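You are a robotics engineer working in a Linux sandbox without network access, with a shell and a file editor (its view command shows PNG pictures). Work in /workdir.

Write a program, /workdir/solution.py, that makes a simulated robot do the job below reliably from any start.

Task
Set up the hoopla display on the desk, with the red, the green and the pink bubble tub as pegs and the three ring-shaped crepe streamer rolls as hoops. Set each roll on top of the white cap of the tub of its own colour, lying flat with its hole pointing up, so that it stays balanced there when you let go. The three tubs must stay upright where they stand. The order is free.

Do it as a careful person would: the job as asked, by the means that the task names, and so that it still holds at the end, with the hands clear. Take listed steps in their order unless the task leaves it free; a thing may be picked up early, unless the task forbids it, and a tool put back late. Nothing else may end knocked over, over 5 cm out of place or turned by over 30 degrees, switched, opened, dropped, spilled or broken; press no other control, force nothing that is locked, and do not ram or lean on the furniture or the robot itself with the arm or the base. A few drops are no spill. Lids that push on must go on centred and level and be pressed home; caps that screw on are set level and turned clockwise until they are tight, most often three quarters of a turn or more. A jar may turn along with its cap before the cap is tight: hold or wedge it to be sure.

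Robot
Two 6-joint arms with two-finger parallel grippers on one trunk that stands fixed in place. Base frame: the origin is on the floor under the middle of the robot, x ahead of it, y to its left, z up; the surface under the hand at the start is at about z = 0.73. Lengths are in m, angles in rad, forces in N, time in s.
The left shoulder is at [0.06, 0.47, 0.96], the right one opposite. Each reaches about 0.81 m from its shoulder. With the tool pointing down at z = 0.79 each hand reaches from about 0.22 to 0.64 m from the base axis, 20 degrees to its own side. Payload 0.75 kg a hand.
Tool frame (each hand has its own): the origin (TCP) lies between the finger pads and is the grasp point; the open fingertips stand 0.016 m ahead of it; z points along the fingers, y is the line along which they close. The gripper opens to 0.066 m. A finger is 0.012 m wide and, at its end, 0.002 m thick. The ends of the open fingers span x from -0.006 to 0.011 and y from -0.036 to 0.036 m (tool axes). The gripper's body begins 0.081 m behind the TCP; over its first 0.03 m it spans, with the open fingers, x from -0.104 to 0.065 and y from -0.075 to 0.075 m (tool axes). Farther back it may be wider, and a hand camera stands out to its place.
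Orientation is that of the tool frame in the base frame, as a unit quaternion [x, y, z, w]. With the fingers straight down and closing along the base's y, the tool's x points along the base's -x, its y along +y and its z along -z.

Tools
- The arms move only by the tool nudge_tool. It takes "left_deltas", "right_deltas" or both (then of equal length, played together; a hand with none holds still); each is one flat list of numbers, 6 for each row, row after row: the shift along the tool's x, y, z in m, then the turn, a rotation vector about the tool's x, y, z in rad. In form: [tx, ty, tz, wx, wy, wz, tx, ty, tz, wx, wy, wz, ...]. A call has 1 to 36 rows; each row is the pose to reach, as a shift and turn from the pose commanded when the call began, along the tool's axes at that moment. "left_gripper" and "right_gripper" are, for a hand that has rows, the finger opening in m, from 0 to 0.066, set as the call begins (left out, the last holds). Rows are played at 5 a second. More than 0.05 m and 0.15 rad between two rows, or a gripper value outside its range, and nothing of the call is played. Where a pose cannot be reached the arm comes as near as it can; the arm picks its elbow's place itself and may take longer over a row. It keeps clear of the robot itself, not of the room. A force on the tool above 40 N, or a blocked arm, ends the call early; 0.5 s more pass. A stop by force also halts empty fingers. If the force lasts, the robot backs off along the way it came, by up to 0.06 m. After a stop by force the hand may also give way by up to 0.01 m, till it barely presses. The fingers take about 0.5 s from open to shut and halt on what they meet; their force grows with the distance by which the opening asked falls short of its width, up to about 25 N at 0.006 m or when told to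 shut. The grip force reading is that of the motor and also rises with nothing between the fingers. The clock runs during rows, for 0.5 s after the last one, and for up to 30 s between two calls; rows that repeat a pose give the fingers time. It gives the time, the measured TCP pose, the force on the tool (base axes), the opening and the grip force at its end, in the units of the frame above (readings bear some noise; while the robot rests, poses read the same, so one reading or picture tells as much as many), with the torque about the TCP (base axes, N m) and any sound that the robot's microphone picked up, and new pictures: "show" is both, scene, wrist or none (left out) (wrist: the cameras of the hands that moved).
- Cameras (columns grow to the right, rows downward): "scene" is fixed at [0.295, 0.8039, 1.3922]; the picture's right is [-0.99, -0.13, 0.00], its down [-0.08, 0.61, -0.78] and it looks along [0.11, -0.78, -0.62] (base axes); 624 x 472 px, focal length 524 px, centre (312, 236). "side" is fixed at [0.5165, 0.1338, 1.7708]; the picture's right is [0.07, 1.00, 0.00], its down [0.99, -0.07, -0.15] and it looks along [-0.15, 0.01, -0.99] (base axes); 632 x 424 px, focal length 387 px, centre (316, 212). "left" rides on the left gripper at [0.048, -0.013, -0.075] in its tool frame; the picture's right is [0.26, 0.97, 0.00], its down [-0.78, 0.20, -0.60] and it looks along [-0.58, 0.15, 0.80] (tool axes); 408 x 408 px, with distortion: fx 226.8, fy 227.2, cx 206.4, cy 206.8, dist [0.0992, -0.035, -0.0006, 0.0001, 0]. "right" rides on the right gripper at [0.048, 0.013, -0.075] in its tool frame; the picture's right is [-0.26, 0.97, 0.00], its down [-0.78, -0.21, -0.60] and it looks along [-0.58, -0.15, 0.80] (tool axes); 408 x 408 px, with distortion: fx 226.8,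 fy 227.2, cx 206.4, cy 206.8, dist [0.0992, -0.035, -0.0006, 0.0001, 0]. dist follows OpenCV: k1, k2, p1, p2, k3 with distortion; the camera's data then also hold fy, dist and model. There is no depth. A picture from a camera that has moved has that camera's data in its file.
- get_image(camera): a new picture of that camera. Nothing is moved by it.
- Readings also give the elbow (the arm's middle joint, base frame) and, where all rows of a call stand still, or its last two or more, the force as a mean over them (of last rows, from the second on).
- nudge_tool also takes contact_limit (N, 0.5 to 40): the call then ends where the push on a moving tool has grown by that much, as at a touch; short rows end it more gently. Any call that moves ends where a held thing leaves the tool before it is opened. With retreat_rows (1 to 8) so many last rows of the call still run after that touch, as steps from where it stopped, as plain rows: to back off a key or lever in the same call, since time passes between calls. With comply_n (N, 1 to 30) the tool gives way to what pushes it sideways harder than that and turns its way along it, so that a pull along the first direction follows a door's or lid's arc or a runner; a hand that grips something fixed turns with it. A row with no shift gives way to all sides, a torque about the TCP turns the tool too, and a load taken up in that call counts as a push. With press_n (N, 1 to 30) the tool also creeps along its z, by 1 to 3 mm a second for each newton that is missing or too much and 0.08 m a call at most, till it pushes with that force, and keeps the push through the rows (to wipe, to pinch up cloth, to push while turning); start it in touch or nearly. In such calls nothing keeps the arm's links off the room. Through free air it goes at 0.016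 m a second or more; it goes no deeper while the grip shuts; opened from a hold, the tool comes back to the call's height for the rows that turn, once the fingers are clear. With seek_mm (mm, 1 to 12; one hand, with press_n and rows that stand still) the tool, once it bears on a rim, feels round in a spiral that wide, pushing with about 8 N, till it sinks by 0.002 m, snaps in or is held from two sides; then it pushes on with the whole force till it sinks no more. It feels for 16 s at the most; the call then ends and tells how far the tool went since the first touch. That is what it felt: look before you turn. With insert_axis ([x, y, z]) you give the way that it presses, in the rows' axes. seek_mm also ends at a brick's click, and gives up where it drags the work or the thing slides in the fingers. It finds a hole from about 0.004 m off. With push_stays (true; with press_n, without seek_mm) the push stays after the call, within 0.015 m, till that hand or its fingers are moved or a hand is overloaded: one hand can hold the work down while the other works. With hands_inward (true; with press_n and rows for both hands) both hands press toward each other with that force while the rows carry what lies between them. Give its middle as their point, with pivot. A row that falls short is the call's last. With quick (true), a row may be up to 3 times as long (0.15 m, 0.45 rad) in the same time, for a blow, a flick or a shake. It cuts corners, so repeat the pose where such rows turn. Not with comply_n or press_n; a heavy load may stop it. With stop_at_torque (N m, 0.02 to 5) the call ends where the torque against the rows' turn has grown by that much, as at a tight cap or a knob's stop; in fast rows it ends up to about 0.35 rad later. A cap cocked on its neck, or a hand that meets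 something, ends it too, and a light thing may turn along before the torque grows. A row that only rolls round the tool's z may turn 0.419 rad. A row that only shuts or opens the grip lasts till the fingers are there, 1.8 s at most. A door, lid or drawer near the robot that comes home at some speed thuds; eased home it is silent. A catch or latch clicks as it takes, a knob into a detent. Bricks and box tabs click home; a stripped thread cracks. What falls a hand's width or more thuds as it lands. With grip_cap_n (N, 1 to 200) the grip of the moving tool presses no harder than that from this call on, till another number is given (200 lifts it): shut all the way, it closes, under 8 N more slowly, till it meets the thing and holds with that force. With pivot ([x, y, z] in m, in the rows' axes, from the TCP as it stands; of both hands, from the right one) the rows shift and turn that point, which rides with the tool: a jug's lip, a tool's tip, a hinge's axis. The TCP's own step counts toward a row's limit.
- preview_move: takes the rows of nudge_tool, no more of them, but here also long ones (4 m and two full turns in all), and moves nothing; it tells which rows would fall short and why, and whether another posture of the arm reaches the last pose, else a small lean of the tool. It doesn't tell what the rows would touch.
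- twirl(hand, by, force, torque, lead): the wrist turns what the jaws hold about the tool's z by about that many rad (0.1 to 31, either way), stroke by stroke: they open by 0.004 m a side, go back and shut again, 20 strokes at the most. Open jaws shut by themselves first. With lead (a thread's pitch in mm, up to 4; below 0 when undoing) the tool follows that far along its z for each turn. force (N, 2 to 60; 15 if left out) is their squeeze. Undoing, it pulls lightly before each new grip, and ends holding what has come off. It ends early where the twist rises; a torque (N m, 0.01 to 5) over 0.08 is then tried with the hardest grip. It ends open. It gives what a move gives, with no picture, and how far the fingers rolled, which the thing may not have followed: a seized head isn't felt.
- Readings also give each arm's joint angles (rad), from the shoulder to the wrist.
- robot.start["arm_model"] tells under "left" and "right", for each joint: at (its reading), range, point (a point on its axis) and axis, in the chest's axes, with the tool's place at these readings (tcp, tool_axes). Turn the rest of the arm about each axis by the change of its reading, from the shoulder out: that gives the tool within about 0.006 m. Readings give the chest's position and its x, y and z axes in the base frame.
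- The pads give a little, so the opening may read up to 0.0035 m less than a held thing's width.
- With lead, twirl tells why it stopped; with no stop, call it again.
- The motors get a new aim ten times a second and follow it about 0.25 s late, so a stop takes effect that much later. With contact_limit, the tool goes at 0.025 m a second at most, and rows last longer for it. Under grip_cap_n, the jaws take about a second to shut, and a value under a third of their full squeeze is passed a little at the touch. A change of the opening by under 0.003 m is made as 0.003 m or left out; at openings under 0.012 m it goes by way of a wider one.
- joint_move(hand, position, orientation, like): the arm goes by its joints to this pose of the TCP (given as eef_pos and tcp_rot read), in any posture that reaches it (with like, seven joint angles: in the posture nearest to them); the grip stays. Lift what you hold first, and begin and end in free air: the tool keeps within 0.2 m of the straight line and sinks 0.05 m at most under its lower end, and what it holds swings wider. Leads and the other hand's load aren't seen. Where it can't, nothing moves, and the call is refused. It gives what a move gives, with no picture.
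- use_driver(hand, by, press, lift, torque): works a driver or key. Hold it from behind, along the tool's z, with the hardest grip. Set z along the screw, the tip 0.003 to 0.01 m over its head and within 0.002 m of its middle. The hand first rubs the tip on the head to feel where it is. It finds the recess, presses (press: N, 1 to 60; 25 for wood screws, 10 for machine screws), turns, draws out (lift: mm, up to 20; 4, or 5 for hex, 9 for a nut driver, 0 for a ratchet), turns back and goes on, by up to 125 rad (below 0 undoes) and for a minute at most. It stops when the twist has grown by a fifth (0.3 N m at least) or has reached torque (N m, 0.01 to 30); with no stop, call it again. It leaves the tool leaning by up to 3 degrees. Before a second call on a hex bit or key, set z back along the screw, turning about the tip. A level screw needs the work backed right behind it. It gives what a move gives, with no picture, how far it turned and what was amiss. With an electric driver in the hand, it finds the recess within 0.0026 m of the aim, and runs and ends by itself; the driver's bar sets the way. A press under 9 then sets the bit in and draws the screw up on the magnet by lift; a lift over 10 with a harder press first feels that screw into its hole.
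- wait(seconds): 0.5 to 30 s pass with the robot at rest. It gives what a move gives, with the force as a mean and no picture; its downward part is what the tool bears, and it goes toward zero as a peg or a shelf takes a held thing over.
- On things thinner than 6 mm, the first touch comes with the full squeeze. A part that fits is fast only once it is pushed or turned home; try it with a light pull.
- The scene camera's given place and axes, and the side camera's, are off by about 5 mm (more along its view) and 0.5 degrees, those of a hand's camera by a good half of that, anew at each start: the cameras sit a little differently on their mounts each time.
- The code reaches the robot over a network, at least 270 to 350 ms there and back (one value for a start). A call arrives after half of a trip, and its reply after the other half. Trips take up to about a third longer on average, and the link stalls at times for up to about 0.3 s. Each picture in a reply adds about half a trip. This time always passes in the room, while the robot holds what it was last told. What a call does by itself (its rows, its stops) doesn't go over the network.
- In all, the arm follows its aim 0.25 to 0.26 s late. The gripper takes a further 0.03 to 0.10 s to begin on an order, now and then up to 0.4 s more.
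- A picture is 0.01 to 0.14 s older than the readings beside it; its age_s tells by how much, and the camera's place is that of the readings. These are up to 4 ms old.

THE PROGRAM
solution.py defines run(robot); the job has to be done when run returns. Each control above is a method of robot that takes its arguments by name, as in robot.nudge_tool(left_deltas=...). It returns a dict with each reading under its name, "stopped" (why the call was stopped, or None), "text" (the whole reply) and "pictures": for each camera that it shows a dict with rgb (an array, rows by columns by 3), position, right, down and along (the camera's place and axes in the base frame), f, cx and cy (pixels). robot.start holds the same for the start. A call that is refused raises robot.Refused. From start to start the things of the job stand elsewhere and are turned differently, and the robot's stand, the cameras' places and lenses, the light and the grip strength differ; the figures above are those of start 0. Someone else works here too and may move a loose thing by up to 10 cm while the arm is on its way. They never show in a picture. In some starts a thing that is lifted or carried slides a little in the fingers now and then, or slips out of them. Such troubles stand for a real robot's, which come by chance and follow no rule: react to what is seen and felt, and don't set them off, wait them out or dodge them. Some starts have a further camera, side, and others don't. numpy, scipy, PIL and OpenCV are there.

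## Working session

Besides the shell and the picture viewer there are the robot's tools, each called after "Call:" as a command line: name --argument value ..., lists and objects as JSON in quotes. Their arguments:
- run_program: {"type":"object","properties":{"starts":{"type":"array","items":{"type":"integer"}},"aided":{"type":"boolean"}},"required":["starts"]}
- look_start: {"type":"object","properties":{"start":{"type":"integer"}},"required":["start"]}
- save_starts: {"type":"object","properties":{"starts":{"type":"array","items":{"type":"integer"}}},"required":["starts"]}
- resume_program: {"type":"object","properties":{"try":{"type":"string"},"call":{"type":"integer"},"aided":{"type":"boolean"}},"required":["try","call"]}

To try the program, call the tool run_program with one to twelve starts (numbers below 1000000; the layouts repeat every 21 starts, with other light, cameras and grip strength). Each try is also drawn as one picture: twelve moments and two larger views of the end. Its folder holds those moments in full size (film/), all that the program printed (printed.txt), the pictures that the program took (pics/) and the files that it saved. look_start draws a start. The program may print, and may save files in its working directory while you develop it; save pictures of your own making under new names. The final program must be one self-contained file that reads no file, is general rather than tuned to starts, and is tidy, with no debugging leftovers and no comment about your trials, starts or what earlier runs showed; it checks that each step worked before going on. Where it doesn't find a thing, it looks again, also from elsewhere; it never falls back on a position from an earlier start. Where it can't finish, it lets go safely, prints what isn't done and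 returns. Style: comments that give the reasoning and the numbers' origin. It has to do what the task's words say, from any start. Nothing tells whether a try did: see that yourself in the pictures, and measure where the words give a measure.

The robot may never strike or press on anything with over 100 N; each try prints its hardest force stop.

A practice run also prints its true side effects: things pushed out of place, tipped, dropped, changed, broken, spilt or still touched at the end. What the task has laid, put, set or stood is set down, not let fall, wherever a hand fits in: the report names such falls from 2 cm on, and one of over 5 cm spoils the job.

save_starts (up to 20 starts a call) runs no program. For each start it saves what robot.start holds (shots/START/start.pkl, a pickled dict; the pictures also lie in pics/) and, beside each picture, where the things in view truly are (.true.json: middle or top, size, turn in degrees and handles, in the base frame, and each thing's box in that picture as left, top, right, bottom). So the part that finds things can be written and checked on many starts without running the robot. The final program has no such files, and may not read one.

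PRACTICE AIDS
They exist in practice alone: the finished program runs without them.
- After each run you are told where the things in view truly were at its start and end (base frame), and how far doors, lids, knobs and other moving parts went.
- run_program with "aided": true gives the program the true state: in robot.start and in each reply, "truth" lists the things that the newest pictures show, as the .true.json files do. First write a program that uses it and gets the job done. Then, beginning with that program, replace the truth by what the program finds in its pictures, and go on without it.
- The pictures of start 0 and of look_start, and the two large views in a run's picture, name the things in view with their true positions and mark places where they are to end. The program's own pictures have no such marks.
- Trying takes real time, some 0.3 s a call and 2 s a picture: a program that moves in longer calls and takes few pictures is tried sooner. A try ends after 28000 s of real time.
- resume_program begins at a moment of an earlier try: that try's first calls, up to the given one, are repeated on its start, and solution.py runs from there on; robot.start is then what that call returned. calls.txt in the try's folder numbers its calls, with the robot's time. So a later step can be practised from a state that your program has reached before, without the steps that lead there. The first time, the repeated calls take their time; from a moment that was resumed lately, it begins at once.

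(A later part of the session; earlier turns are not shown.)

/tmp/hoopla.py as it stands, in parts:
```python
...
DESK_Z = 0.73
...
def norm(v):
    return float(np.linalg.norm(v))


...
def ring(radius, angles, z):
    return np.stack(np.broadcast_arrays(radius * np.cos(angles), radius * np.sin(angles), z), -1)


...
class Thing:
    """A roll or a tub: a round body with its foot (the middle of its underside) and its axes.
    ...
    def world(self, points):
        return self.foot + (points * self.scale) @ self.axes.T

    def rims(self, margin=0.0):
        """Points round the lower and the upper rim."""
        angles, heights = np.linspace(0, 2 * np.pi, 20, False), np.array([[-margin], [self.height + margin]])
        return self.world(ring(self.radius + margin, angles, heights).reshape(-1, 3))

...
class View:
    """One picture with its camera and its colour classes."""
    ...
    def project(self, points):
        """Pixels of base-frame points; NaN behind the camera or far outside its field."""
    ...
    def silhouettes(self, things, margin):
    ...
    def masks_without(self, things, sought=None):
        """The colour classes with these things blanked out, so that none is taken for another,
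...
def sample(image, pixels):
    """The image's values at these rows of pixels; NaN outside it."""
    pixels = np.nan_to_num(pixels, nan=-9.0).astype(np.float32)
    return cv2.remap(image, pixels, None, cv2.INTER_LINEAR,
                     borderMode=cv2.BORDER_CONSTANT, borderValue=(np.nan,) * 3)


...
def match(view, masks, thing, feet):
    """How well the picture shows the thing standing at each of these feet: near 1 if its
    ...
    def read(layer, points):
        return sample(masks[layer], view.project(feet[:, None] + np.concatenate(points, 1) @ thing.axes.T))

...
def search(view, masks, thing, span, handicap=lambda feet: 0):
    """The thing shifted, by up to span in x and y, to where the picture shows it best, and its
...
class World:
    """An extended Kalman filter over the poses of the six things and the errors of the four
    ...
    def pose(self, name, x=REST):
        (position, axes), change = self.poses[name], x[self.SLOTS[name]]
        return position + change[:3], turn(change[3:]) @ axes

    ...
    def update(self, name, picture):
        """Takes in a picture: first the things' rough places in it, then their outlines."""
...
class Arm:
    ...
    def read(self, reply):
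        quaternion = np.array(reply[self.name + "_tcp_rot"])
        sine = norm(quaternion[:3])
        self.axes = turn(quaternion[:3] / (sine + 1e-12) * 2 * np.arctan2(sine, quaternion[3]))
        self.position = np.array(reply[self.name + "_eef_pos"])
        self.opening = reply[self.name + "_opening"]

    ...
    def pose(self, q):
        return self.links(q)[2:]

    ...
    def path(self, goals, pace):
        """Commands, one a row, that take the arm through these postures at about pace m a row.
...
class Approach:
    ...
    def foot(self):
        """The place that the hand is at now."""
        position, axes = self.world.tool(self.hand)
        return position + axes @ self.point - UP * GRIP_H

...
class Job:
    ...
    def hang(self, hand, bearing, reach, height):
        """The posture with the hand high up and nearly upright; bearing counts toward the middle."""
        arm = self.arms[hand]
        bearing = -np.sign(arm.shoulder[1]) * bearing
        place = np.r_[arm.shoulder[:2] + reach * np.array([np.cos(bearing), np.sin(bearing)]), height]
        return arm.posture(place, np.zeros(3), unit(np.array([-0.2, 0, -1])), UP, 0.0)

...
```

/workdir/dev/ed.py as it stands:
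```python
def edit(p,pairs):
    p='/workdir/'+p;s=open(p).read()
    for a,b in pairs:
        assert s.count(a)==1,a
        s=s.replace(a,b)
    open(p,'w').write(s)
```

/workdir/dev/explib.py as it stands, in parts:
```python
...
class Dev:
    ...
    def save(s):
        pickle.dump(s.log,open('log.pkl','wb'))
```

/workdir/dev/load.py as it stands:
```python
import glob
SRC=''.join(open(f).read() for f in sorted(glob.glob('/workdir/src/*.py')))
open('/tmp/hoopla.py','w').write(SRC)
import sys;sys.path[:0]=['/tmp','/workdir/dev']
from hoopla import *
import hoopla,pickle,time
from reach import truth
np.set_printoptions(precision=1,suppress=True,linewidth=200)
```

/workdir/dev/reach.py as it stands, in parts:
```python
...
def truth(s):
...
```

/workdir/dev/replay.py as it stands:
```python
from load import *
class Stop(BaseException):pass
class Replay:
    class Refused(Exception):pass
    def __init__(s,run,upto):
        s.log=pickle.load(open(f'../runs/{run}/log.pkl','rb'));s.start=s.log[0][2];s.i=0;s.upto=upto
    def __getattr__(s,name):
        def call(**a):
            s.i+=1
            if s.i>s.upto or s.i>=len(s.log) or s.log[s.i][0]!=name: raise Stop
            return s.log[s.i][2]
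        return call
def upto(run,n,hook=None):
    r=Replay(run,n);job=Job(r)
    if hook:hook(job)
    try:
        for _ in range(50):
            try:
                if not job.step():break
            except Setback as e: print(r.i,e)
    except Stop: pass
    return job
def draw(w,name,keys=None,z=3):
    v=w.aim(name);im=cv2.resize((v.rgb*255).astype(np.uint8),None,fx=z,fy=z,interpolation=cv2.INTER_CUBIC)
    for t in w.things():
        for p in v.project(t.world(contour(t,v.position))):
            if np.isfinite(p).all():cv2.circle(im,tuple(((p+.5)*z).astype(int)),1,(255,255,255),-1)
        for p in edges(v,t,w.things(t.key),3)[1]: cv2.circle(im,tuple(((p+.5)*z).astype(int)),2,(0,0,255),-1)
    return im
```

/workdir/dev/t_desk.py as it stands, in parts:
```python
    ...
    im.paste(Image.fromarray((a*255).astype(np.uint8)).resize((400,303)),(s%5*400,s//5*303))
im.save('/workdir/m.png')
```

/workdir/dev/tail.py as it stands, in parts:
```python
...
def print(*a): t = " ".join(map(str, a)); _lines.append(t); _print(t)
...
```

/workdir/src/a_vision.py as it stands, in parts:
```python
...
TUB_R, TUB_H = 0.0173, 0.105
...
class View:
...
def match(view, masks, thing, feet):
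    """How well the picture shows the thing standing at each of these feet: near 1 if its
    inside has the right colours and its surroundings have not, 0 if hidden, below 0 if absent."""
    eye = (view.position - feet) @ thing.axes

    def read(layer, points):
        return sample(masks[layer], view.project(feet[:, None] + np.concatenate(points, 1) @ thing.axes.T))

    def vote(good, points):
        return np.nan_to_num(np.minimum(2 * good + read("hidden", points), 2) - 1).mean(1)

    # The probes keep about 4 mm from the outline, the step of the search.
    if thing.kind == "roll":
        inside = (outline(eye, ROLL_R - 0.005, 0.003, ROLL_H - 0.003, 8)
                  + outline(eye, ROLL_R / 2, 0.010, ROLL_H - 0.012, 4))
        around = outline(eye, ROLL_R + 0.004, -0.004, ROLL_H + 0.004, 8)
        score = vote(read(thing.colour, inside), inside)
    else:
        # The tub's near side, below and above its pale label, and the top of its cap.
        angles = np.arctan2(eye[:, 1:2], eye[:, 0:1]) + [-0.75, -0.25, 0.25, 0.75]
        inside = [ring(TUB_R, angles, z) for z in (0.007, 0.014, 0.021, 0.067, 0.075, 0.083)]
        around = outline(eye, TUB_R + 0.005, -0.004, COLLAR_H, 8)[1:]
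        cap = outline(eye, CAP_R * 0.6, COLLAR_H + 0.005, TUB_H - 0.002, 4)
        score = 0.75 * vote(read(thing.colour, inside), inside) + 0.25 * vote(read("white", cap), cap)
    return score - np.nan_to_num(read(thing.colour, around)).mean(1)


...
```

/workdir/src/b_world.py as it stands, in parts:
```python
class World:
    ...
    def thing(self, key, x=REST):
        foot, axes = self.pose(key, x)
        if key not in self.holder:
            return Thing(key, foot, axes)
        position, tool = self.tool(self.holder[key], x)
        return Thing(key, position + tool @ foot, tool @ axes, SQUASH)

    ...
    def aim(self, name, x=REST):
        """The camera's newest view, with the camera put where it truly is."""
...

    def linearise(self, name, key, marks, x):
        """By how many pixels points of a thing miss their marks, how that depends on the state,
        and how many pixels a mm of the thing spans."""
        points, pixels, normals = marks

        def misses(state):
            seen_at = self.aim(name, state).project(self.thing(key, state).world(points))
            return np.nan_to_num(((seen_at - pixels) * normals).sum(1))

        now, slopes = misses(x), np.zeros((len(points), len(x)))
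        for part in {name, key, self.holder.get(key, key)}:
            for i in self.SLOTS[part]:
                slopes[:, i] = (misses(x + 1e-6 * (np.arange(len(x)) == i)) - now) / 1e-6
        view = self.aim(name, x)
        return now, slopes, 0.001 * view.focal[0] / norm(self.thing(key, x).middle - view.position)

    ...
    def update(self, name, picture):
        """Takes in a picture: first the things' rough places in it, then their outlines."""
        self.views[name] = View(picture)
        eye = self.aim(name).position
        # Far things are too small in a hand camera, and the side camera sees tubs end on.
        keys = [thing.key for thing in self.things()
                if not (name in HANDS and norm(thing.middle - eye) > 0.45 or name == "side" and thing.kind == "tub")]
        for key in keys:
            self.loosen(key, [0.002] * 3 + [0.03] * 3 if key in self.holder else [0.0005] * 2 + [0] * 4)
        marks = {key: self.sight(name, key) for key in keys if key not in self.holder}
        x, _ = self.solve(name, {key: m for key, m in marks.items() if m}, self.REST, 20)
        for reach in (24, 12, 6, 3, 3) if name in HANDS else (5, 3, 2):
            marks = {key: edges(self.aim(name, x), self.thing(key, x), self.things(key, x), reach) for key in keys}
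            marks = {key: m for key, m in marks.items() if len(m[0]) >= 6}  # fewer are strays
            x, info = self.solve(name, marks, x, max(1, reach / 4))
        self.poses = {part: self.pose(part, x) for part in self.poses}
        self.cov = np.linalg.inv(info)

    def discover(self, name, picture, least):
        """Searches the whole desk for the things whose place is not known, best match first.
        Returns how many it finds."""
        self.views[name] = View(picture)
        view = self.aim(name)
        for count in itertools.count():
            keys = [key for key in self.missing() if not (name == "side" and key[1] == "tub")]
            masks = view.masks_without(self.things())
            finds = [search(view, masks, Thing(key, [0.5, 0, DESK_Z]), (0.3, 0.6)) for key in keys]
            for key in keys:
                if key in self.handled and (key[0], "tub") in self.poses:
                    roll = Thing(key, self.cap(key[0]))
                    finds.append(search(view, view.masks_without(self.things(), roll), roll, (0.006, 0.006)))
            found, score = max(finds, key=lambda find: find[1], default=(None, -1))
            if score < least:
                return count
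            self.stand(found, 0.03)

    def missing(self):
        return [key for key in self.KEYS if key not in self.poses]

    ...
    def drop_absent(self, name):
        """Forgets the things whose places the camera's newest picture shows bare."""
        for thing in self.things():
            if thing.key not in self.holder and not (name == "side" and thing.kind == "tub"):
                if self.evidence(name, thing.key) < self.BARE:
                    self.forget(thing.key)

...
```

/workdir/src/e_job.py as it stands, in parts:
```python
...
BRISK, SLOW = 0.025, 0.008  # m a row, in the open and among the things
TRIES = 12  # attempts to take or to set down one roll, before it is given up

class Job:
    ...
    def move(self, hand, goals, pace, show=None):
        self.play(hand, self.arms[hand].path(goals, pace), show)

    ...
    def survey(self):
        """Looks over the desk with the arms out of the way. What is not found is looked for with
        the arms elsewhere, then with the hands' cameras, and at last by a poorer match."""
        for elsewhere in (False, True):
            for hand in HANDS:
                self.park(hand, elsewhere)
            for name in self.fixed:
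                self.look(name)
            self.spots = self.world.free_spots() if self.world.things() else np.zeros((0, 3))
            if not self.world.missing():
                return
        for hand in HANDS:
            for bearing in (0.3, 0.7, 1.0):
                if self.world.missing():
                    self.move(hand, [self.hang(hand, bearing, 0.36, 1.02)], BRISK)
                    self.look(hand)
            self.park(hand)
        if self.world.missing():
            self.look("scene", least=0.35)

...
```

```bash
cd /workdir/dev; ls ../shots | wc -l; grep -n "cut_short" ../src/e_job.py; cat > t_scene.py <<'E'
from load import *
import os,json
LAY={l:truth(l)[1] for l in range(21)}
def data():
    for s in sorted(os.listdir('../shots'),key=int):
        yield int(s),pickle.load(open(f'../shots/{s}/start.pkl','rb'))
    for f in sorted(glob.glob('../runs/0*/log.pkl')):
        s=int(f.split('start')[1].split('/')[0])
        if s<21:continue
        L=pickle.load(open(f,'rb'))
        if len(L[0])==3 and 'arm_model' in L[0][2]: yield s,L[0][2]
if not os.path.exists('/tmp/starts.pkl'): pickle.dump(list(data()),open('/tmp/starts.pkl','wb'))
STARTS=pickle.load(open('/tmp/starts.pkl','rb'))
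if __name__=='__main__':
    T={};F={}
    for s,d in STARTS:
        o=LAY[s%21];v=View(d['pictures']['scene'])
        things=[Thing((c,k),[*o[k,c],DESK_Z]) for k,c in o]
        found=[]
        for t in things:
            f,sc=search(v,v.masks,t,(.018,.018));found.append(f if sc>0 else t)
            e=v.position-t.middle;th=np.degrees(np.arctan2(np.hypot(*e[:2]),e[2]))
            hid=v.masks['hidden'][v.silhouettes([t],0)].mean()
            T.setdefault(t.key,[]).append((round(sc,2),s,int(th),round(float(hid),1)))
        M=v.masks_without(found)
        for t in things:
            f,sc=search(v,M,Thing(t.key,[.5,0,DESK_Z]),(.3,.6));F.setdefault(t.key,[]).append((round(sc,2),s,tuple(np.int_(f.foot[:2]*1000).tolist())))
    print(len(STARTS),'min theta',sorted(x[2] for k in T if k[1]=='tub' for x in T[k])[:30])
    for k in sorted(T):
        vis=sorted(x for x in T[k] if x[3]<0.25)
        print(k,'median',vis[len(vis)//2][0],'below SURE',sum(x[0]<World.SURE for x in vis),'\n   true',vis[:9],'\n   false',sorted(F[k])[::-1][:5])
E
time OMP_NUM_THREADS=1 python t_scene.py
```

```text
121
40:            cut_short = reply["stopped"] or "out of reach" in reply["text"]
41:            if cut_short:
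49:        if cut_short:
161 min theta [9, 10, 11, 13, 13, 14, 16, 16, 17, 17, 17, 17, 18, 18, 18, 19, 19, 19, 20, 20, 21, 21, 21, 22, 22, 23, 23, 23, 23, 23]
('green', 'roll') median 1.0 below SURE 6 
   true [(0.09, 574840, 55, 0.0), (0.37, 570330, 50, 0.0), (0.4, 12, 45, 0.0), (0.4, 868084, 46, 0.0), (0.45, 11120, 49, 0.0), (0.54, 903658, 46, 0.0), (0.55, 11, 50, 0.0), (0.57, 891705, 37, 0.0), (0.8, 304342, 48, 0.0)] 
   false [(0.53, 4004, (795, -215)), (0.51, 2002, (791, -215)), (0.4, 459561, (795, -115)), (0.39, 656052, (794, -242)), (0.39, 210853, (804, -226))]
('green', 'tub') median 1.0 below SURE 5 
   true [(-0.23, 210853, 9, 0.0), (-0.08, 107142, 16, 0.0), (0.11, 657334, 11, 0.0), (0.12, 28559, 17, 0.0), (0.5, 939330, 42, 0.0), (0.66, 800205, 40, 0.0), (0.67, 159035, 18, 0.0), (0.68, 905168, 49, 0.0), (0.72, 15, 18, 0.0)] 
   false [(0.53, 210853, (794, -232)), (0.44, 349852, (780, -223)), (0.39, 867762, (794, -10)), (0.39, 149573, (801, -224)), (0.39, 5005, (792, -218))]
('pink', 'roll') median 1.0 below SURE 1 
   true [(0.5, 272278, 56, 0.0), (0.62, 616789, 54, 0.0), (0.68, 769180, 41, 0.0), (0.7, 50404, 47, 0.0), (0.89, 125006, 42, 0.0), (0.92, 121383, 49, 0.0), (0.92, 632334, 47, 0.0), (0.96, 271851, 49, 0.2), (0.97, 758851, 45, 0.0)] 
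   false [(0.6, 651320, (621, 574)), (0.6, 59568, (636, 546)), (0.58, 561543, (461, 582)), (0.55, 33734, (600, 597)), (0.54, 650384, (656, 601))]
('pink', 'tub') median 1.0 below SURE 3 
   true [(0.12, 92453, 10, 0.0), (0.17, 210853, 13, 0.0), (0.45, 657334, 14, 0.0), (0.67, 468221, 16, 0.0), (0.7, 656052, 51, 0.0), (0.71, 166309, 13, 0.0), (0.72, 415321, 18, 0.0), (0.77, 381781, 19, 0.0), (0.82, 272278, 55, 0.0)] 
   false [(0.57, 326588, (354, 550)), (0.52, 561543, (266, 568)), (0.47, 739959, (429, 547)), (0.44, 650384, (671, 574)), (0.4, 883678, (602, 484))]
('red', 'roll') median 1.0 below SURE 0 
   true [(1.0, 0, 41, 0.0), (1.0, 1, 44, 0.0), (1.0, 2, 28, 0.0), (1.0, 3, 48, 0.0), (1.0, 4, 20, 0.0), (1.0, 5, 43, 0.0), (1.0, 6, 34, 0.0), (1.0, 7, 25, 0.0), (1.0, 8, 24, 0.0)] 
   false [(0.07, 651320, (803, -100)), (0.02, 381781, (795, -47)), (0.02, 17, (224, 66)), (0.01, 22, (801, -47)), (0.0, 855467, (789, -62))]
('red', 'tub') median 0.98 below SURE 2 
   true [(0.25, 542436, 40, 0.0), (0.49, 16827, 48, 0.0), (0.62, 588247, 54, 0.0), (0.74, 16, 37, 0.0), (0.74, 415321, 35, 0.0), (0.75, 0, 34, 0.0), (0.76, 11244, 22, 0.0), (0.79, 4004, 28, 0.0), (0.8, 758851, 36, 0.0)] 
   false [(0.37, 299135, (788, -127)), (0.35, 651320, (785, -109)), (0.35, 555703, (804, -125)), (0.28, 18, (788, -23)), (0.26, 572222, (789, -128))]
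real	0m13.638s
user	0m10.158s
sys	0m2.625s
```

```bash
cd /workdir/dev; cat > /tmp/a.py <<'E'
import sys;sys.path.insert(0,'/workdir/dev')
from t_scene import *
from PIL import Image
P=np.array([p for l in LAY for p in LAY[l].values()]);print(P.min(0)*1000,P.max(0)*1000)
D=dict(STARTS)
def crop(s,xy,h,r=32):
    p=D[s]['pictures']['scene'];v=View(p);u=v.project(np.r_[xy,DESK_Z+h]).astype(int)
    im=np.pad(p['rgb'][:,:,:3],((200,200),(200,200),(0,0)))[u[1]+200-r:u[1]+200+r,u[0]+200-r:u[0]+200+r]
    im=cv2.resize(im,(192,192),interpolation=cv2.INTER_CUBIC);cv2.putText(im,str(s),(2,12),0,.45,(0,0,255),1);return im
rows=[[crop(s,LAY[s%21]['roll',c],.02) for s,c in((574840,'green'),(570330,'green'),(12,'green'),(868084,'green'),(11120,'green'),(272278,'pink'))],
[crop(s,LAY[s%21]['tub',c],.05) for s,c in((107142,'green'),(657334,'green'),(28559,'green'),(939330,'green'),(92453,'pink'),(657334,'pink'))],
[crop(s,LAY[s%21]['tub',c],.05) for s,c in((542436,'red'),(16827,'red'),(588247,'red'),(468221,'pink'),(656052,'pink'),(800205,'green'))],
[crop(s,np.array(xy)/1000,.02,48) for s,xy in((651320,(621,574)),(59568,(636,546)),(561543,(461,582)),(326588,(354,550)),(4004,(795,-215)),(210853,(794,-232)))]]
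Image.fromarray(np.vstack([np.hstack(r) for r in rows])).save('/workdir/m.png')
E
OMP_NUM_THREADS=1 python /tmp/a.py
```

```text
[ 268. -435.] [701. 385.]
```

View /workdir/m.png

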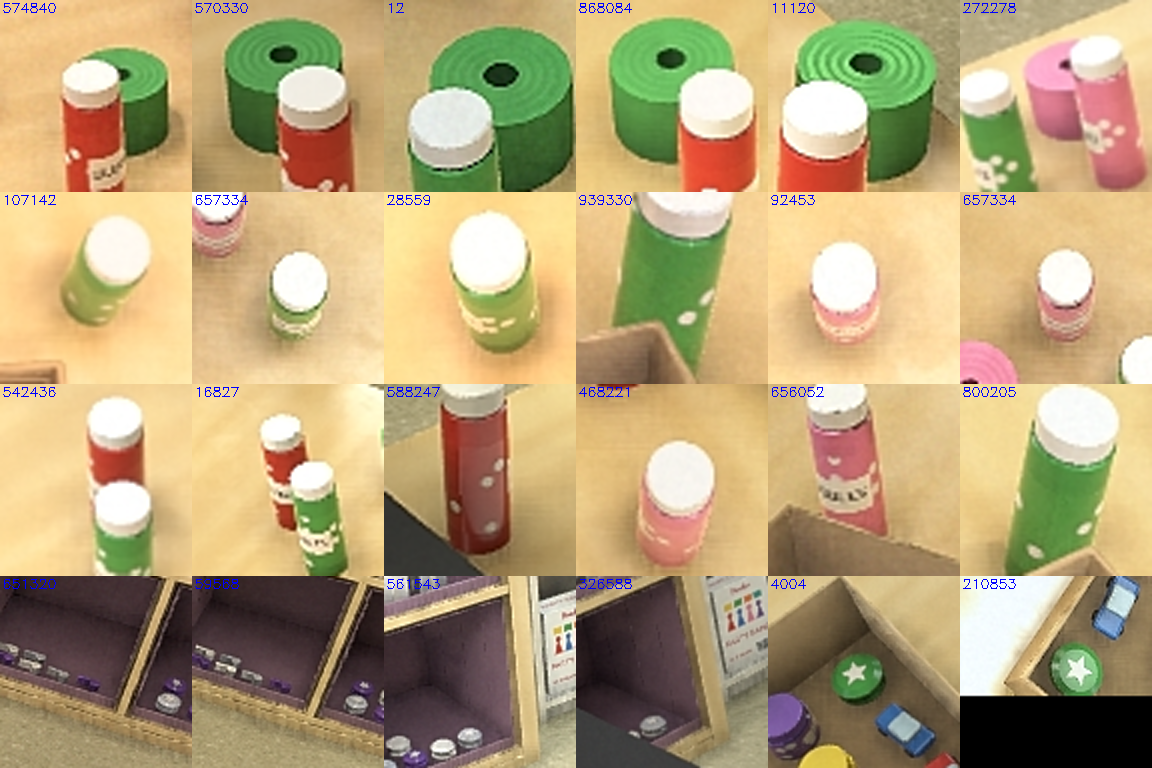

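```bash
cd /workdir/dev; cat > /tmp/a.py <<'E'
import sys;sys.path.insert(0,'/workdir/dev')
from t_scene import *
np.set_printoptions(precision=2,suppress=True)
fl=[]
for s,d in STARTS:
    o=LAY[s%21];v=View(d['pictures']['scene'])
    hsv=cv2.cvtColor(cv2.GaussianBlur(v.rgb,(0,0),.7),cv2.COLOR_RGB2HSV);hsv[...,0]=(hsv[...,0]+90)%360-90
    things=[Thing((c,k),[*o[k,c],DESK_Z]) for k,c in o]
    g=np.array([[x,y,DESK_Z] for x in np.arange(.28,.62,.004) for y in np.arange(-.4,.4,.004)])
    u=v.project(g);ok=np.isfinite(u).all(1);u=u[ok].round().astype(int);ok=(u>=0).all(1)&(u[:,0]<hsv.shape[1])&(u[:,1]<hsv.shape[0]);u=u[ok]
    free=~v.silhouettes(things,.02)[u[:,1],u[:,0]];h=hsv[u[free,1],u[free,0]]
    fl.append([s]+[np.mean((h[:,0]>H)&(h[:,0]<155)&(h[:,1]>S)&(h[:,1]*h[:,2]>.075)) for H,S in((66,.2),(60,.2),(56,.3),(52,.35))])
    for t in things:
        e=v.position-t.middle;th=np.degrees(np.arctan2(np.hypot(*e[:2]),e[2]))
        if t.kind=='tub' and th<19.5:
            # place by the cap
            x,y=np.meshgrid(*[np.arange(-.02,.02,.0005)]*2);feet=t.foot+np.c_[x.ravel(),y.ravel(),0*x.ravel()]
            a=np.linspace(0,6.28,16,False);w=lambda r:np.nan_to_num(sample(v.masks['white'],v.project(feet[:,None]+ring(r,a,TUB_H)))).mean(1)
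            f=feet[(w(.014)+w(.015)-w(.019)-w(.018)).argmax()]
            ang=np.arctan2(e[1],e[0])+np.array([-.75,-.25,.25,.75])
            print(s,t.colour,int(th),*[np.median(sample(hsv,v.project(f+np.array([ring(TUB_R,ang,z) for z in zs]))).reshape(-1,3),0) for zs in((.007,.014,.021),(.067,.075,.083))])
fl=np.array(fl);print(np.sort(fl[:,1:],0)[-6:])
E
OMP_NUM_THREADS=1 python /tmp/a.py
```

```text
8 green 17 [48.99  0.36  0.7 ] [78.13  0.42  0.67]
15 green 18 [63.43  0.51  0.55] [75.81  0.51  0.65]
92453 pink 10 [22.54  0.4   0.92] [8.88 0.36 0.95]
102466 green 17 [62.51  0.46  0.48] [75.71  0.47  0.57]
107142 green 16 [42.33  0.52  0.69] [60.54  0.49  0.65]
149573 green 17 [71.33  0.46  0.62] [81.84  0.47  0.66]
159035 green 18 [62.3   0.48  0.48] [75.85  0.48  0.57]
172880 pink 19 [-5.11  0.31  0.64] [-14.38   0.32   0.67]
381781 pink 19 [17.6   0.5   0.66] [6.69 0.44 0.84]
415321 pink 18 [12.45  0.37  0.71] [-5.39  0.37  0.86]
468221 pink 16 [18.13  0.5   0.74] [9.03 0.44 0.88]
657334 green 11 [50.97  0.39  0.62] [68.72  0.43  0.63]
657334 pink 14 [18.56  0.42  0.69] [8.11 0.37 0.8 ]
166309 pink 13 [18.57  0.45  0.83] [10.49  0.41  0.92]
28559 green 17 [52.39  0.54  0.6 ] [63.29  0.5   0.68]
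210853 green 9 [59.57  0.33  0.75] [80.94  0.4   0.73]
210853 pink 13 [27.2   0.37  0.81] [8.98 0.32 0.85]
[[0.   0.06 0.04 0.03]
 [0.   0.06 0.07 0.04]
 [0.   0.07 0.1  0.05]
 [0.   0.07 0.13 0.07]
 [0.01 0.13 0.13 0.07]
 [0.02 0.26 0.3  0.14]]
```

```bash
cd /workdir; cat > /tmp/e.py <<'E'
import sys;sys.path.insert(0,'/workdir/dev')
from ed import edit
edit('src/a_vision.py',[('''        # The tub's near side, below and above its pale label, and the top of its cap.
        angles = np.arctan2(eye[:, 1:2], eye[:, 0:1]) + [-0.75, -0.25, 0.25, 0.75]
        inside = [ring(TUB_R, angles, z) for z in (0.007, 0.014, 0.021, 0.067, 0.075, 0.083)]
''','''        # The tub's near side, above and below its pale label, and the top of its cap. Seen from
        # within 20 degrees of overhead, the glossy part below the label only mirrors the desk.
        angles = np.arctan2(eye[:, 1:2], eye[:, 0:1]) + [-0.75, -0.25, 0.25, 0.75]
        oblique = np.hypot(eye[:, 0:1], eye[:, 1:2]) > 0.36 * eye[:, 2:]
        inside = [ring(TUB_R, angles, z - drop) for z in (0.069, 0.076, 0.083) for drop in (0, 0.062 * oblique)]
''')])
E
python /tmp/e.py; cd dev; OMP_NUM_THREADS=1 python t_scene.py | grep -A2 "'tub') median"
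```

```text
('green', 'tub') median 1.0 below SURE 3 
   true [(0.39, 107142, 16, 0.0), (0.51, 939330, 42, 0.0), (0.54, 210853, 9, 0.0), (0.66, 800205, 40, 0.0), (0.68, 905168, 49, 0.0), (0.78, 680499, 29, 0.0), (0.79, 910458, 54, 0.0), (0.81, 28559, 17, 0.0), (0.81, 271851, 39, 0.0)] 
   false [(0.92, 210853, (794, -232)), (0.65, 657334, (794, -239)), (0.44, 349852, (780, -223)), (0.4, 159035, (791, -220)), (0.39, 149573, (801, -224))]
--
('pink', 'tub') median 1.0 below SURE 0 
   true [(0.7, 656052, 51, 0.0), (0.82, 272278, 55, 0.0), (0.83, 789807, 28, 0.0), (0.85, 92453, 10, 0.0), (0.87, 19, 25, 0.0), (0.87, 271851, 44, 0.0), (0.88, 769180, 39, 0.0), (0.89, 125006, 48, 0.0), (0.89, 210853, 13, 0.0)] 
   false [(0.73, 210853, (801, -92)), (0.56, 326588, (353, 550)), (0.51, 561543, (267, 570)), (0.49, 737676, (804, -35)), (0.47, 739959, (429, 547))]
--
('red', 'tub') median 0.98 below SURE 1 
   true [(0.25, 542436, 40, 0.0), (0.57, 16827, 48, 0.0), (0.64, 588247, 54, 0.0), (0.73, 16, 37, 0.0), (0.74, 415321, 35, 0.0), (0.75, 11244, 22, 0.0), (0.76, 0, 34, 0.0), (0.8, 4004, 28, 0.0), (0.8, 758851, 36, 0.0)] 
   false [(0.4, 737676, (804, -49)), (0.39, 299135, (788, -128)), (0.36, 651320, (785, -109)), (0.35, 555703, (804, -125)), (0.3, 18, (788, -23))]
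```

```bash
cd /workdir/dev; cat > /tmp/a.py <<'E'
import sys;sys.path.insert(0,'/workdir/dev')
from t_scene import *
d=STARTS[0][1]
P=np.array([p for l in LAY for p in LAY[l].values()]);print(np.sort(P[:,0])[-8:]*1000, np.sort(np.minimum(np.hypot(*(P-[.06,.47]).T),np.hypot(*(P-[.06,-.47]).T)))[-6:]*1000)
class J: pass
j=J();j.arms={h:Arm(d,h) for h in HANDS}
xs=np.arange(.24,.75,.03);ys=np.arange(-.51,.52,.03);G=np.stack(np.broadcast_arrays(xs[:,None],ys,DESK_Z),-1)
def cover(poses):
    c=np.zeros(G.shape[:2],int)
    for h in HANDS:
        a=j.arms[h];v=View(d['pictures'][h]);p0=(v.position-a.position)@a.axes;A0=a.axes.T@v.axes
        dark=np.median([View(x['pictures'][h]).masks['hidden'] for _,x in STARTS[:21]],0)
        for b,r,z in poses:
            q=Job.hang(j,h,b,r,z);p,A=a.pose(q);v.position,v.axes=p+A@p0,A@A0
            ok=np.linalg.norm(G+[0,0,.05]-v.position,axis=-1)<.44
            for dz in(0,.105):
                for dx,dy in((.02,0),(-.02,0),(0,.02),(0,-.02)): ok&=sample(np.float32(dark),v.project(G+[dx,dy,dz]))<.5
            c+=ok
            if h=='left':print((b,r,z),p*1000,q*100)
    for row,x in zip(c[::-1],xs[::-1]):print(f'{x:.2f}',''.join('.123456789'[k] for k in row))
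cover([(b,.36,1.02) for b in(.3,.7,1.)])
cover([(0,.28,1.0),(0.1,.42,1.0),(.6,.45,1.0),(.7,.28,1.0),(1.1,.4,1.0)])
cover([(0.1,.22,1.0),(0.1,.42,1.0),(.65,.45,1.0),(1.05,.3,1.0)])
E
OMP_NUM_THREADS=1 python /tmp/a.py
```

```text
[642. 650. 653. 657. 663. 667. 668. 701.] [683.1 689.1 691.3 694.8 695.9 698.1]
(0.3, 0.36, 1.02) [ 403.7  363.8 1020. ] [ -30.  -148.9  165.4   -0.   120.9   -0. ]
(0.7, 0.36, 1.02) [ 335.1  238.3 1020. ] [ -70.  -148.9  165.4   -0.   120.9   -0. ]
(1.0, 0.36, 1.02) [ 254.3  167.3 1020. ] [-100.  -148.9  165.4   -0.   120.9    0. ]
0.72 ...................................
0.69 ...................................
0.66 ...................................
0.63 ...1111111...............1111111...
0.60 ...1111111...............1111111...
0.57 ...1111111111.........1111112211...
0.54 11.112211.11111.....11111.112211111
0.51 111112221.111111...1111122122211111
0.48 11111222222111121.12111222222211111
0.45 11111222233311222.12212333222211111
0.42 11111222233311211211222333222211111
0.39 ......11122222112221122222111......
0.36 ........2222221222221222221........
0.33 .........12222232223222221.........
0.30 ..........112222323222211..........
0.27 ...........111211.122111...........
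0.24 ............1111...1111............
(0, 0.28, 1.0) [ 339.8  470.2 1000. ] [   0.  -174.1  196.2    0.   115.3   -0. ]
(0.1, 0.42, 1.0) [ 477.7  428.3 1000. ] [ -10.  -128.4  147.8    0.   118.    -0. ]
(0.6, 0.45, 1.0) [ 431.2  216.1 1000. ] [ -60.  -118.7  134.6   -0.   121.4    0. ]
(0.7, 0.28, 1.0) [ 274.   289.8 1000. ] [ -70.  -174.1  196.2   -0.   115.3   -0. ]
(1.1, 0.4, 1.0) [ 241.2  113.7 1000. ] [-110.  -134.9  155.9    0.   116.3   -0. ]
0.72 1111111.....................1111111
0.69 1111111...111.........111...1111111
0.66 111111....11111.....11111....211111
0.63 111111....1111111.1111111...1211111
0.60 2222211...111111121111111..11122222
0.57 22222111.11111111.11111112111222222
0.54 2222112222111111...1111112322112222
0.51 222211223222111.....112222322113222
0.48 2222..11222222.......33222211.13222
0.45 111211.12222331112112332222..112111
0.42 1112122.111333332333333211122221111
0.39 11112221111222422222422211112221111
0.36 11112111111222222222222211111121111
0.33 1...111111121222222222121111111...1
0.30 ......11111.22222222222.11111......
0.27 ........1111122222222221111........
0.24 ..........111221121122111..........
(0.1, 0.22, 1.0) [ 278.7  448.2 1000. ] [ -10.  -195.8  211.6    0.   121.5    0. ]
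(0.1, 0.42, 1.0) [ 477.7  428.3 1000. ] [ -10.  -128.4  147.8    0.   118.    -0. ]
(0.65, 0.45, 1.0) [ 418.   197.9 1000. ] [ -65.  -118.7  134.6   -0.   121.4    0. ]
(1.05, 0.3, 1.0) [ 209.1  210.  1000. ] [-105.  -167.3  190.3    0.   114.3   -0. ]
0.72 1111111.....................1111111
0.69 1111111....1...........1....1111111
0.66 111111.....1111.....1111....1111111
0.63 111111.....111111.111111...11111111
0.60 11111.11...1111112111111...11.11111
0.57 11111.111..111112221111111111111111
0.54 22222222211111111211111111222222222
0.51 2222221221111111...1111111221222222
0.48 222211.11111111.....11111211.112222
0.45 111111..1111111.....2111121...11111
0.42 11111...11111122...22211111...11111
0.39 11111...11...222212222...11...11111
0.36 11111..1211.11121212111.1121..11111
0.33 11111111111111112221111111111111111
0.30 11111111111111112221111111111111111
0.27 1.......1111111222221111111.......1
0.24 .........11111111.11111111.........
```

```bash
cd /workdir/dev; python - <<'E'
s=open('/tmp/a.py').read()
s=s[:s.index('cover([(b,.36')]
s=s.replace("            if h=='left':print((b,r,z),p*1000,q*100)\n","")
s+='''
cover([(b,r,1.0) for b,r in ((0.1,.24),(.15,.4),(.4,.52),(.8,.52),(.6,.38),(.7,.24),(1.1,.38))])
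print()
cover([(b,r,1.0) for b,r in ((0.1,.26),(.2,.48),(.7,.52),(.55,.34),(1.05,.4))])
'''
open('/tmp/a.py','w').write(s)
E
OMP_NUM_THREADS=1 python /tmp/a.py
```

```text
[642. 650. 653. 657. 663. 667. 668. 701.] [683.1 689.1 691.3 694.8 695.9 698.1]
0.72 .11111.1111111.......1111111.1112..
0.69 11121112111111..1....11121121122211
0.66 1112222211111...222...1221122222111
0.63 .11222211232...22222...33211222211.
0.60 .112222112332112222211233211223111.
0.57 .1222211123334332223443332111332211
0.54 2222332.123344433223444322211332222
0.51 22223321322222332223323212312332222
0.48 22223322322322112221123222332332322
0.45 22211112222341112421114322221112322
0.42 11222112222321123432112322221122111
0.39 111221.2322331224443223322221122111
0.36 11122222113333443434333331222222111
0.33 11122222112213322222331221122222111
0.30 11121111111112222222221111111112111
0.27 .....11111..12222222221.111111.....
0.24 .......11111.111121111.11111.......

0.72 ..1111111.....11...11.....2111111..
0.69 ...111111.....11121111....1111111..
0.66 ...11111......11222111...1.111111..
0.63 1111111.111..112222211..11..1111111
0.60 111111121232.1222222211222121111111
0.57 22222222233221122222112233222222322
0.54 22222212232222211211222233221223322
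0.51 112221.1122222211.1122322211.122211
0.48 11122111111332112231123311111122111
0.45 11122111111211123432111211111122111
0.42 1112211111111.134444111111111122111
0.39 11122222211211122322211211222221111
0.36 11111122112223222222232221122111111
0.33 111111....1223222222232211...111111
0.30 ............11222222211............
0.27 .............111121111.............
0.24 ..............111.111..............
```

```bash
cd /workdir; cat > /tmp/e.py <<'E'
import sys;sys.path.insert(0,'/workdir/dev')
from ed import edit
edit('src/b_world.py',[('''    def linearise(self''','''    def serves(self, name, thing):
        """Far things are too small in a hand camera, and the side camera sees tubs end on."""
        if name in HANDS:
            return norm(thing.middle - self.aim(name).position) < 0.45
        return name == "scene" or thing.kind == "roll"

    def linearise(self'''),
('''        eye = self.aim(name).position
        # Far things are too small in a hand camera, and the side camera sees tubs end on.
        keys = [thing.key for thing in self.things()
                if not (name in HANDS and norm(thing.middle - eye) > 0.45 or name == "side" and thing.kind == "tub")]
''','''        keys = [thing.key for thing in self.things() if self.serves(name, thing)]
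'''),
('''        """Searches the whole desk for the things whose place is not known, best match first.
        Returns how many it finds."""''','''        """Searches the desk, as far out as the arms reach, for the things whose place is not
        known, best match first. Returns how many it finds."""'''),
('''            keys = [key for key in self.missing() if not (name == "side" and key[1] == "tub")]
            masks = view.masks_without(self.things())
            finds = [search(view, masks, Thing(key, [0.5, 0, DESK_Z]), (0.3, 0.6)) for key in keys]
            for key in keys:
''','''            masks = view.masks_without(self.things())
            finds = [search(view, masks, Thing(key, [0.48, 0, DESK_Z]), (0.26, 0.51)) for key in self.missing()]
            for key in self.missing():
'''),
('''            found, score = max(finds, key=lambda find: find[1], default=(None, -1))
''','''            finds = [find for find in finds if self.serves(name, find[0])]
            found, score = max(finds, key=lambda find: find[1], default=(None, -1))
'''),
('''            if thing.key not in self.holder and not (name == "side" and thing.kind == "tub"):
''','''            if thing.key not in self.holder and self.serves(name, thing):
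''')])
edit('src/e_job.py',[('''            for bearing in (0.3, 0.7, 1.0):
                if self.world.missing():
                    self.move(hand, [self.hang(hand, bearing, 0.36, 1.02)], BRISK)
''','''            for bearing, reach in LOOKOUTS:
                if self.world.missing():
                    self.move(hand, [self.hang(hand, bearing, reach, 1.0)], BRISK)
'''),('''TRIES = 12 ''','''# Bearings and reaches from which a hand's camera sees all of its half of the desk from near by.
LOOKOUTS = ((0.1, 0.24), (0.15, 0.4), (0.4, 0.52), (0.8, 0.52), (0.6, 0.38), (1.1, 0.38), (0.7, 0.24))
TRIES = 12 ''')])
E
python /tmp/e.py; cd dev; sed -i 's/Thing(t.key,\[.5,0,DESK_Z\]),(.3,.6)/Thing(t.key,[.48,0,DESK_Z]),(.26,.51)/' t_scene.py; OMP_NUM_THREADS=1 python t_scene.py | grep "false\|median" | cut -c1-160
cat > t_disc.py <<'E'
from t_scene import *
# discovery from the start pictures, without the side camera too: anything found in a wrong place?
class R:pass
miss=0;E=[]
for s,d in STARTS[int(sys.argv[1])::2]:
    for side in(0,1):
        r=R();r.start=dict(d);r.start['pictures']={k:v for k,v in d['pictures'].items() if side or k!='side'}
        j=Job(r);o=LAY[s%21];miss+=len(j.world.missing())
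        for t in j.world.things():
            e=(t.foot[:2]-o[t.kind,t.colour])*1000;E.append(norm(e))
            if norm(e)>22: print(s,side,t.key,e)
print(miss,len(E),np.percentile(E,[50,90,99]))
E
(OMP_NUM_THREADS=1 python t_disc.py 0 & OMP_NUM_THREADS=1 python t_disc.py 1; wait)
```

```text
('green', 'roll') median 1.0 below SURE 6 
   false [(0.35, 343469, (221, -260)), (0.13, 140041, (473, -508)), (-0.08, 25569, (506, -235)), (-0.12, 92453, (248, -25)), (-0.13, 121383, (367, -118))]
('green', 'tub') median 1.0 below SURE 3 
   false [(0.34, 140041, (532, -489)), (0.32, 343469, (427, 490)), (0.14, 410849, (323, 102)), (0.06, 2002, (403, -17)), (0.01, 11, (605, 114))]
('pink', 'roll') median 1.0 below SURE 1 
   false [(0.54, 883678, (743, 492)), (0.52, 905168, (697, 504)), (0.49, 10, (503, 379)), (0.46, 299135, (532, 411)), (0.35, 561543, (421, 514))]
('pink', 'tub') median 1.0 below SURE 0 
   false [(0.46, 739959, (418, 516)), (0.39, 883678, (604, 475)), (0.36, 10, (704, 369)), (0.35, 905168, (556, 489)), (0.35, 665268, (647, 474))]
('red', 'roll') median 1.0 below SURE 0 
   false [(0.02, 17, (224, 66)), (0.0, 649001, (213, 54)), (-0.0, 304342, (277, -130)), (-0.07, 922714, (219, 172)), (-0.11, 503917, (691, -477))]
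('red', 'tub') median 0.98 below SURE 1 
   false [(0.09, 17, (224, 66)), (0.07, 149573, (496, 132)), (0.06, 557460, (494, 402)), (0.04, 28559, (536, 54)), (0.04, 20, (562, 85))]
588247 0 ('red', 'tub') [ 93.7 -43.2]
588247 1 ('red', 'tub') [ 93.7 -42.4]
785527 0 ('green', 'tub') [ -91.4 -104.4]
785527 1 ('green', 'tub') [ -90.1 -103.7]
758851 0 ('red', 'tub') [ 82.  -40.8]
758851 1 ('red', 'tub') [ 81.6 -40.2]
4 956 [3.3 6.3 9.3]
16 0 ('red', 'tub') [ 78.  -45.7]
16 1 ('red', 'tub') [ 77.4 -44.9]
51907 1 ('red', 'tub') [ 83.  -47.2]
205648 0 ('red', 'tub') [ 83.7 -55.7]
205648 1 ('red', 'tub') [ 83.5 -55.5]
444418 0 ('red', 'tub') [ 79.4 -47.9]
444418 1 ('red', 'tub') [ 79.7 -49.2]
922714 0 ('red', 'tub') [ 76.2 -42.1]
922714 1 ('red', 'tub') [ 76.2 -42.1]
5 967 [ 3.3  6.2 14.2]
```

```bash
cd /workdir/dev; cat > /tmp/a.py <<'E'
import sys;sys.path.insert(0,'/workdir/dev')
from t_scene import *
from replay import draw
from PIL import Image
D=dict(STARTS);out=[]
_s=World.sight
def s(w,name,key):
    t=w.thing(key);r=_s(w,name,key);t2=w.thing(key)
    if norm(t2.foot-t.foot)>.005:
        v=w.aim(name);M=v.masks_without(w.things(but=key),t);print(name,key,(t2.foot-t.foot)*1000,match(v,M,t,np.array([t.foot,t2.foot]))*100,norm(t.middle-v.position))
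        im=(v.rgb*255).astype(np.uint8).copy()
        for T,c in((t,(0,0,255)),(t2,(0,255,255))):
            for p in v.project(T.rims()):
                if np.isfinite(p).all():cv2.circle(im,tuple(((p+.5)).astype(int)),1,c,-1)
        out.append(cv2.resize(im,(408,408)))
    return r
World.sight=s
class R:pass
for st in(16,922714,785527):
    r=R();r.start=D[st];Job(r)
Image.fromarray(np.hstack(out)).save('/workdir/m.png')
E
OMP_NUM_THREADS=1 python /tmp/a.py
```

```text
left ('red', 'tub') [ 76.5 -45.    0. ] [-75.  66.] 0.3670379276155201
left ('red', 'tub') [ 81. -42.   0.] [-71.7  63.1] 0.3897703505974387
right ('green', 'tub') [ -87. -105.    0.] [ 0.  59.6] 0.4032918920627607
```

View /workdir/m.png

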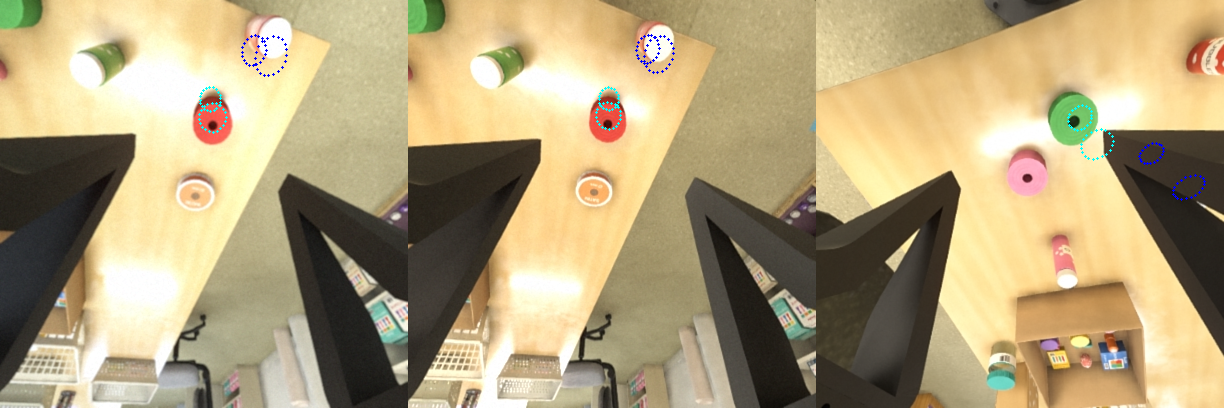

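```bash
cd /workdir; cat > /tmp/e.py <<'E'
import sys;sys.path.insert(0,'/workdir/dev')
from ed import edit
edit('src/a_vision.py',[('''        # The tub's near side, above and below its pale label, and the top of its cap. Seen from
        # within 20 degrees of overhead, the glossy part below the label only mirrors the desk.
''','''        # The tub's near side, above and below its pale label, and the top of its cap. From within 20
        # degrees of overhead, the cap is half of what shows, and the glossy foot only mirrors the desk.
'''),('''        score = 0.75 * vote(read(thing.colour, inside), inside) + 0.25 * vote(read("white", cap), cap)
''','''        share = np.where(oblique[:, 0], 0.25, 0.5)
        score = (1 - share) * vote(read(thing.colour, inside), inside) + share * vote(read("white", cap), cap)
''')])
E
python /tmp/e.py; cd dev; OMP_NUM_THREADS=1 python t_scene.py | grep -A2 "'tub') median" | cut -c1-160
cat > t_moves.py <<'E'
from replay import *
from t_scene import STARTS
# every "moved" verdict in the logs and the start pictures, with its score and whether it was right
last=[0]
_se=hoopla.search
def se(*a,**k):
    r=_se(*a,**k);last[0]=r[1];return r
hoopla.search=se
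_s=World.sight;cur={}
def s(w,name,key):
    t=w.thing(key);r=_s(w,name,key);t2=w.thing(key)
    if norm(t2.foot-t.foot)>1e-6:
        rb=cur['r'];tr=(rb.log[rb.i][2] if hasattr(rb,'log') else {}).get('truth',[])
        e=min([norm(np.array(u['centre'])-t2.middle) for u in tr if ('tub' in u['name'])==(key[1]=='tub')],default=np.nan)
        print(cur['n'],getattr(rb,'i',0),name,key,(t2.foot-t.foot)[:2]*1000,f'score {last[0]:.2f} err {e*1000:.0f}',flush=True)
    return r
World.sight=s
class R:pass
k=int(sys.argv[1])
for st,d in STARTS[k::2]:
    r=R();r.start=d;cur.update(n=st,r=r);Job(r)
E
(OMP_NUM_THREADS=1 python t_moves.py 0 & OMP_NUM_THREADS=1 python t_moves.py 1; wait); grep -h MOVED ../runs/0*/log.txt | wc -l; cat t_filter.py
```

```text
('green', 'tub') median 1.0 below SURE 1 
   true [(0.51, 939330, 42, 0.0), (0.59, 107142, 16, 0.0), (0.66, 800205, 40, 0.0), (0.68, 905168, 49, 0.0), (0.69, 210853, 9, 0.0), (0.78, 680499, 29, 0.0), (0
   false [(0.34, 140041, (532, -489)), (0.32, 343469, (427, 490)), (0.14, 410849, (323, 102)), (0.06, 2002, (403, -17)), (0.01, 11, (605, 114))]
--
('pink', 'tub') median 1.0 below SURE 0 
   true [(0.7, 656052, 51, 0.0), (0.82, 272278, 55, 0.0), (0.83, 789807, 28, 0.0), (0.87, 19, 25, 0.0), (0.87, 271851, 44, 0.0), (0.88, 769180, 39, 0.0), (0.89,
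   false [(0.46, 739959, (418, 516)), (0.39, 883678, (604, 475)), (0.36, 10, (704, 369)), (0.35, 905168, (556, 489)), (0.35, 665268, (647, 474))]
--
('red', 'tub') median 0.98 below SURE 1 
   true [(0.25, 542436, 40, 0.0), (0.57, 16827, 48, 0.0), (0.64, 588247, 54, 0.0), (0.73, 16, 37, 0.0), (0.74, 415321, 35, 0.0), (0.75, 11244, 22, 0.0), (0.76, 
   false [(0.09, 17, (224, 66)), (0.06, 557460, (494, 402)), (0.04, 149573, (496, 132)), (0.04, 20, (562, 85)), (0.02, 159035, (542, 96))]
29
"""Filter-only replay of logged runs: error of (held roll - tub) against the truth at the last stations."""
from load import *
import glob,re,os,multiprocessing as mp
cv2.setNumThreads(1)
def one(f):
    log=pickle.load(open(f,'rb'));txt={int(l[:3]):l for l in open(f[:-3]+'txt') if re.match(r'\s*\d+ t=',l)}
    class R: start=log[0][2]
    job=Job(R);w=job.world;out=[]
    for i,(n,a,r) in enumerate(log[1:],1):
        if n=='get_image': job.take_in(a['camera'],r['pictures'][a['camera']]);out+=[(f.split('/')[2],i,t.colour,a['camera']+t.kind,0,w.evidence(a['camera'],t.key)*100) for t in w.things() if t.key not in w.holder];continue
        h='left' if 'left_deltas' in a else 'right';arm=job.arms[h];g=a.get(h+'_gripper');key=job.held(h)
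        if g==0:
            p=w.tool(h)[0];w.hold(min((t for t in w.things() if t.kind=='roll'),key=lambda t:norm(t.middle-p)).key,h)
        elif g and key:
            ft=w.thing(key).foot;w.stand(Thing(key,np.r_[ft[:2],DESK_Z+TUB_H*(ft[2]>.79)]),.003)
        p,A=arm.position,arm.axes;arm.read(r);w.drift(h,norm(arm.position-p)+.2*norm(rotvec(A.T@arm.axes)))
        for name in('scene',h):
            if name in r['pictures']:w.update(name,r['pictures'][name])
        if h in r['pictures'] and i in txt and not job.held(h):
            t=min((t for t in w.things() if t.kind=='roll'),key=lambda t:norm(t.middle-w.tool(h)[0]));up=w.tool(h)[0][2]-t.foot[2]-GRIP_H
            if up<.07: out.append((f.split('/')[2],i,t.colour,'after' if 'withdraw' in txt[i] else 'pick',up,w.evidence(h,t.key)*100))
        key=job.held(h)
        if key and h in r['pictures'] and (key[0],'tub') in w.poses:
            ro,tu=w.thing(key),w.thing((key[0],'tub'));T=r.get('truth',[])
            d=ro.foot-tu.foot-UP*TUB_H
            if norm(d)<.11 and d[2]>-.01 and norm(d[:2])<.06 and T:
                try:
                    tr=min((t for t in T if 'crepe' in t['name']),key=lambda t:norm(t['centre']-ro.middle));tt=min((t for t in T if 'bubble' in t['name']),key=lambda t:norm(t['centre']-tu.middle))
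                except ValueError: continue
                hd=heading(arm.axes);B=np.array([hd,np.cross(UP,hd),UP]);e=B@(ro.middle-tr['centre']-tu.middle+tt['centre'])*1000
                st=0 if d[2]>.06 else 1 if d[2]>.028 else 2 if 'touch' not in txt.get(i,'') else 3
                v=w.aim(h);m=float(match(v,v.masks_without(w.things(but=tu.key),tu),tu,tu.foot[None])[0])
                out.append((f.split('/')[2],i,key[0],st,e,w.evidence(h,tu.key)*100,m,np.degrees(np.arccos(-w.poses[key][1][2,2]))))
    return out
if __name__=='__main__':
    fs=sorted(sum((glob.glob(f'../runs/{p}_start*/log.pkl') for p in sys.argv[1:]),[]))
    with mp.Pool() as P: O=sum(P.map(one,fs,1),[])
    pickle.dump(O,open('/tmp/O.pkl','wb'))
    for k in('pick','after','sceneroll','scenetub','sideroll'):
        for c in COLOURS:
            o=[x for x in O if x[2]==c and x[3]==k];S=np.array([x[5] for x in o]);print(k,c,len(o),np.isnan(S).sum(),np.nanpercentile(S,[0,1,10,50]),[x[:2] for x in o if (x[5]<45 if 'tub' in k else not x[5]>70)][:6])
    O=[x for x in O if len(x)>6]
    for c in COLOURS:
        for st in range(4):
            o=[x for x in O if x[2]==c and x[3]==st and not('6006' in x[0] and x[1]>15)];E=np.array([x[4] for x in o]);S=np.array([x[5] for x in o]);M=np.array([x[6] for x in o])
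            print(f'{c:5s}',st,len(o),'mean',E.mean(0),'std',E.std(0),'max',np.abs(E).max(0),'seen',np.isnan(S).sum(),np.nanpercentile(S,[0,10,50]),'match',(np.percentile(M,[0,10,50])*100).round())
    E=np.array([x[4] for x in O if x[3]==2 and not('6006' in x[0] and x[1]>15)]);print('rms',np.sqrt((E**2).mean(0)).round(2).tolist())
    for x in O:
        if x[3]>=2 and norm(x[4][:2])>4.5:print(x)
```

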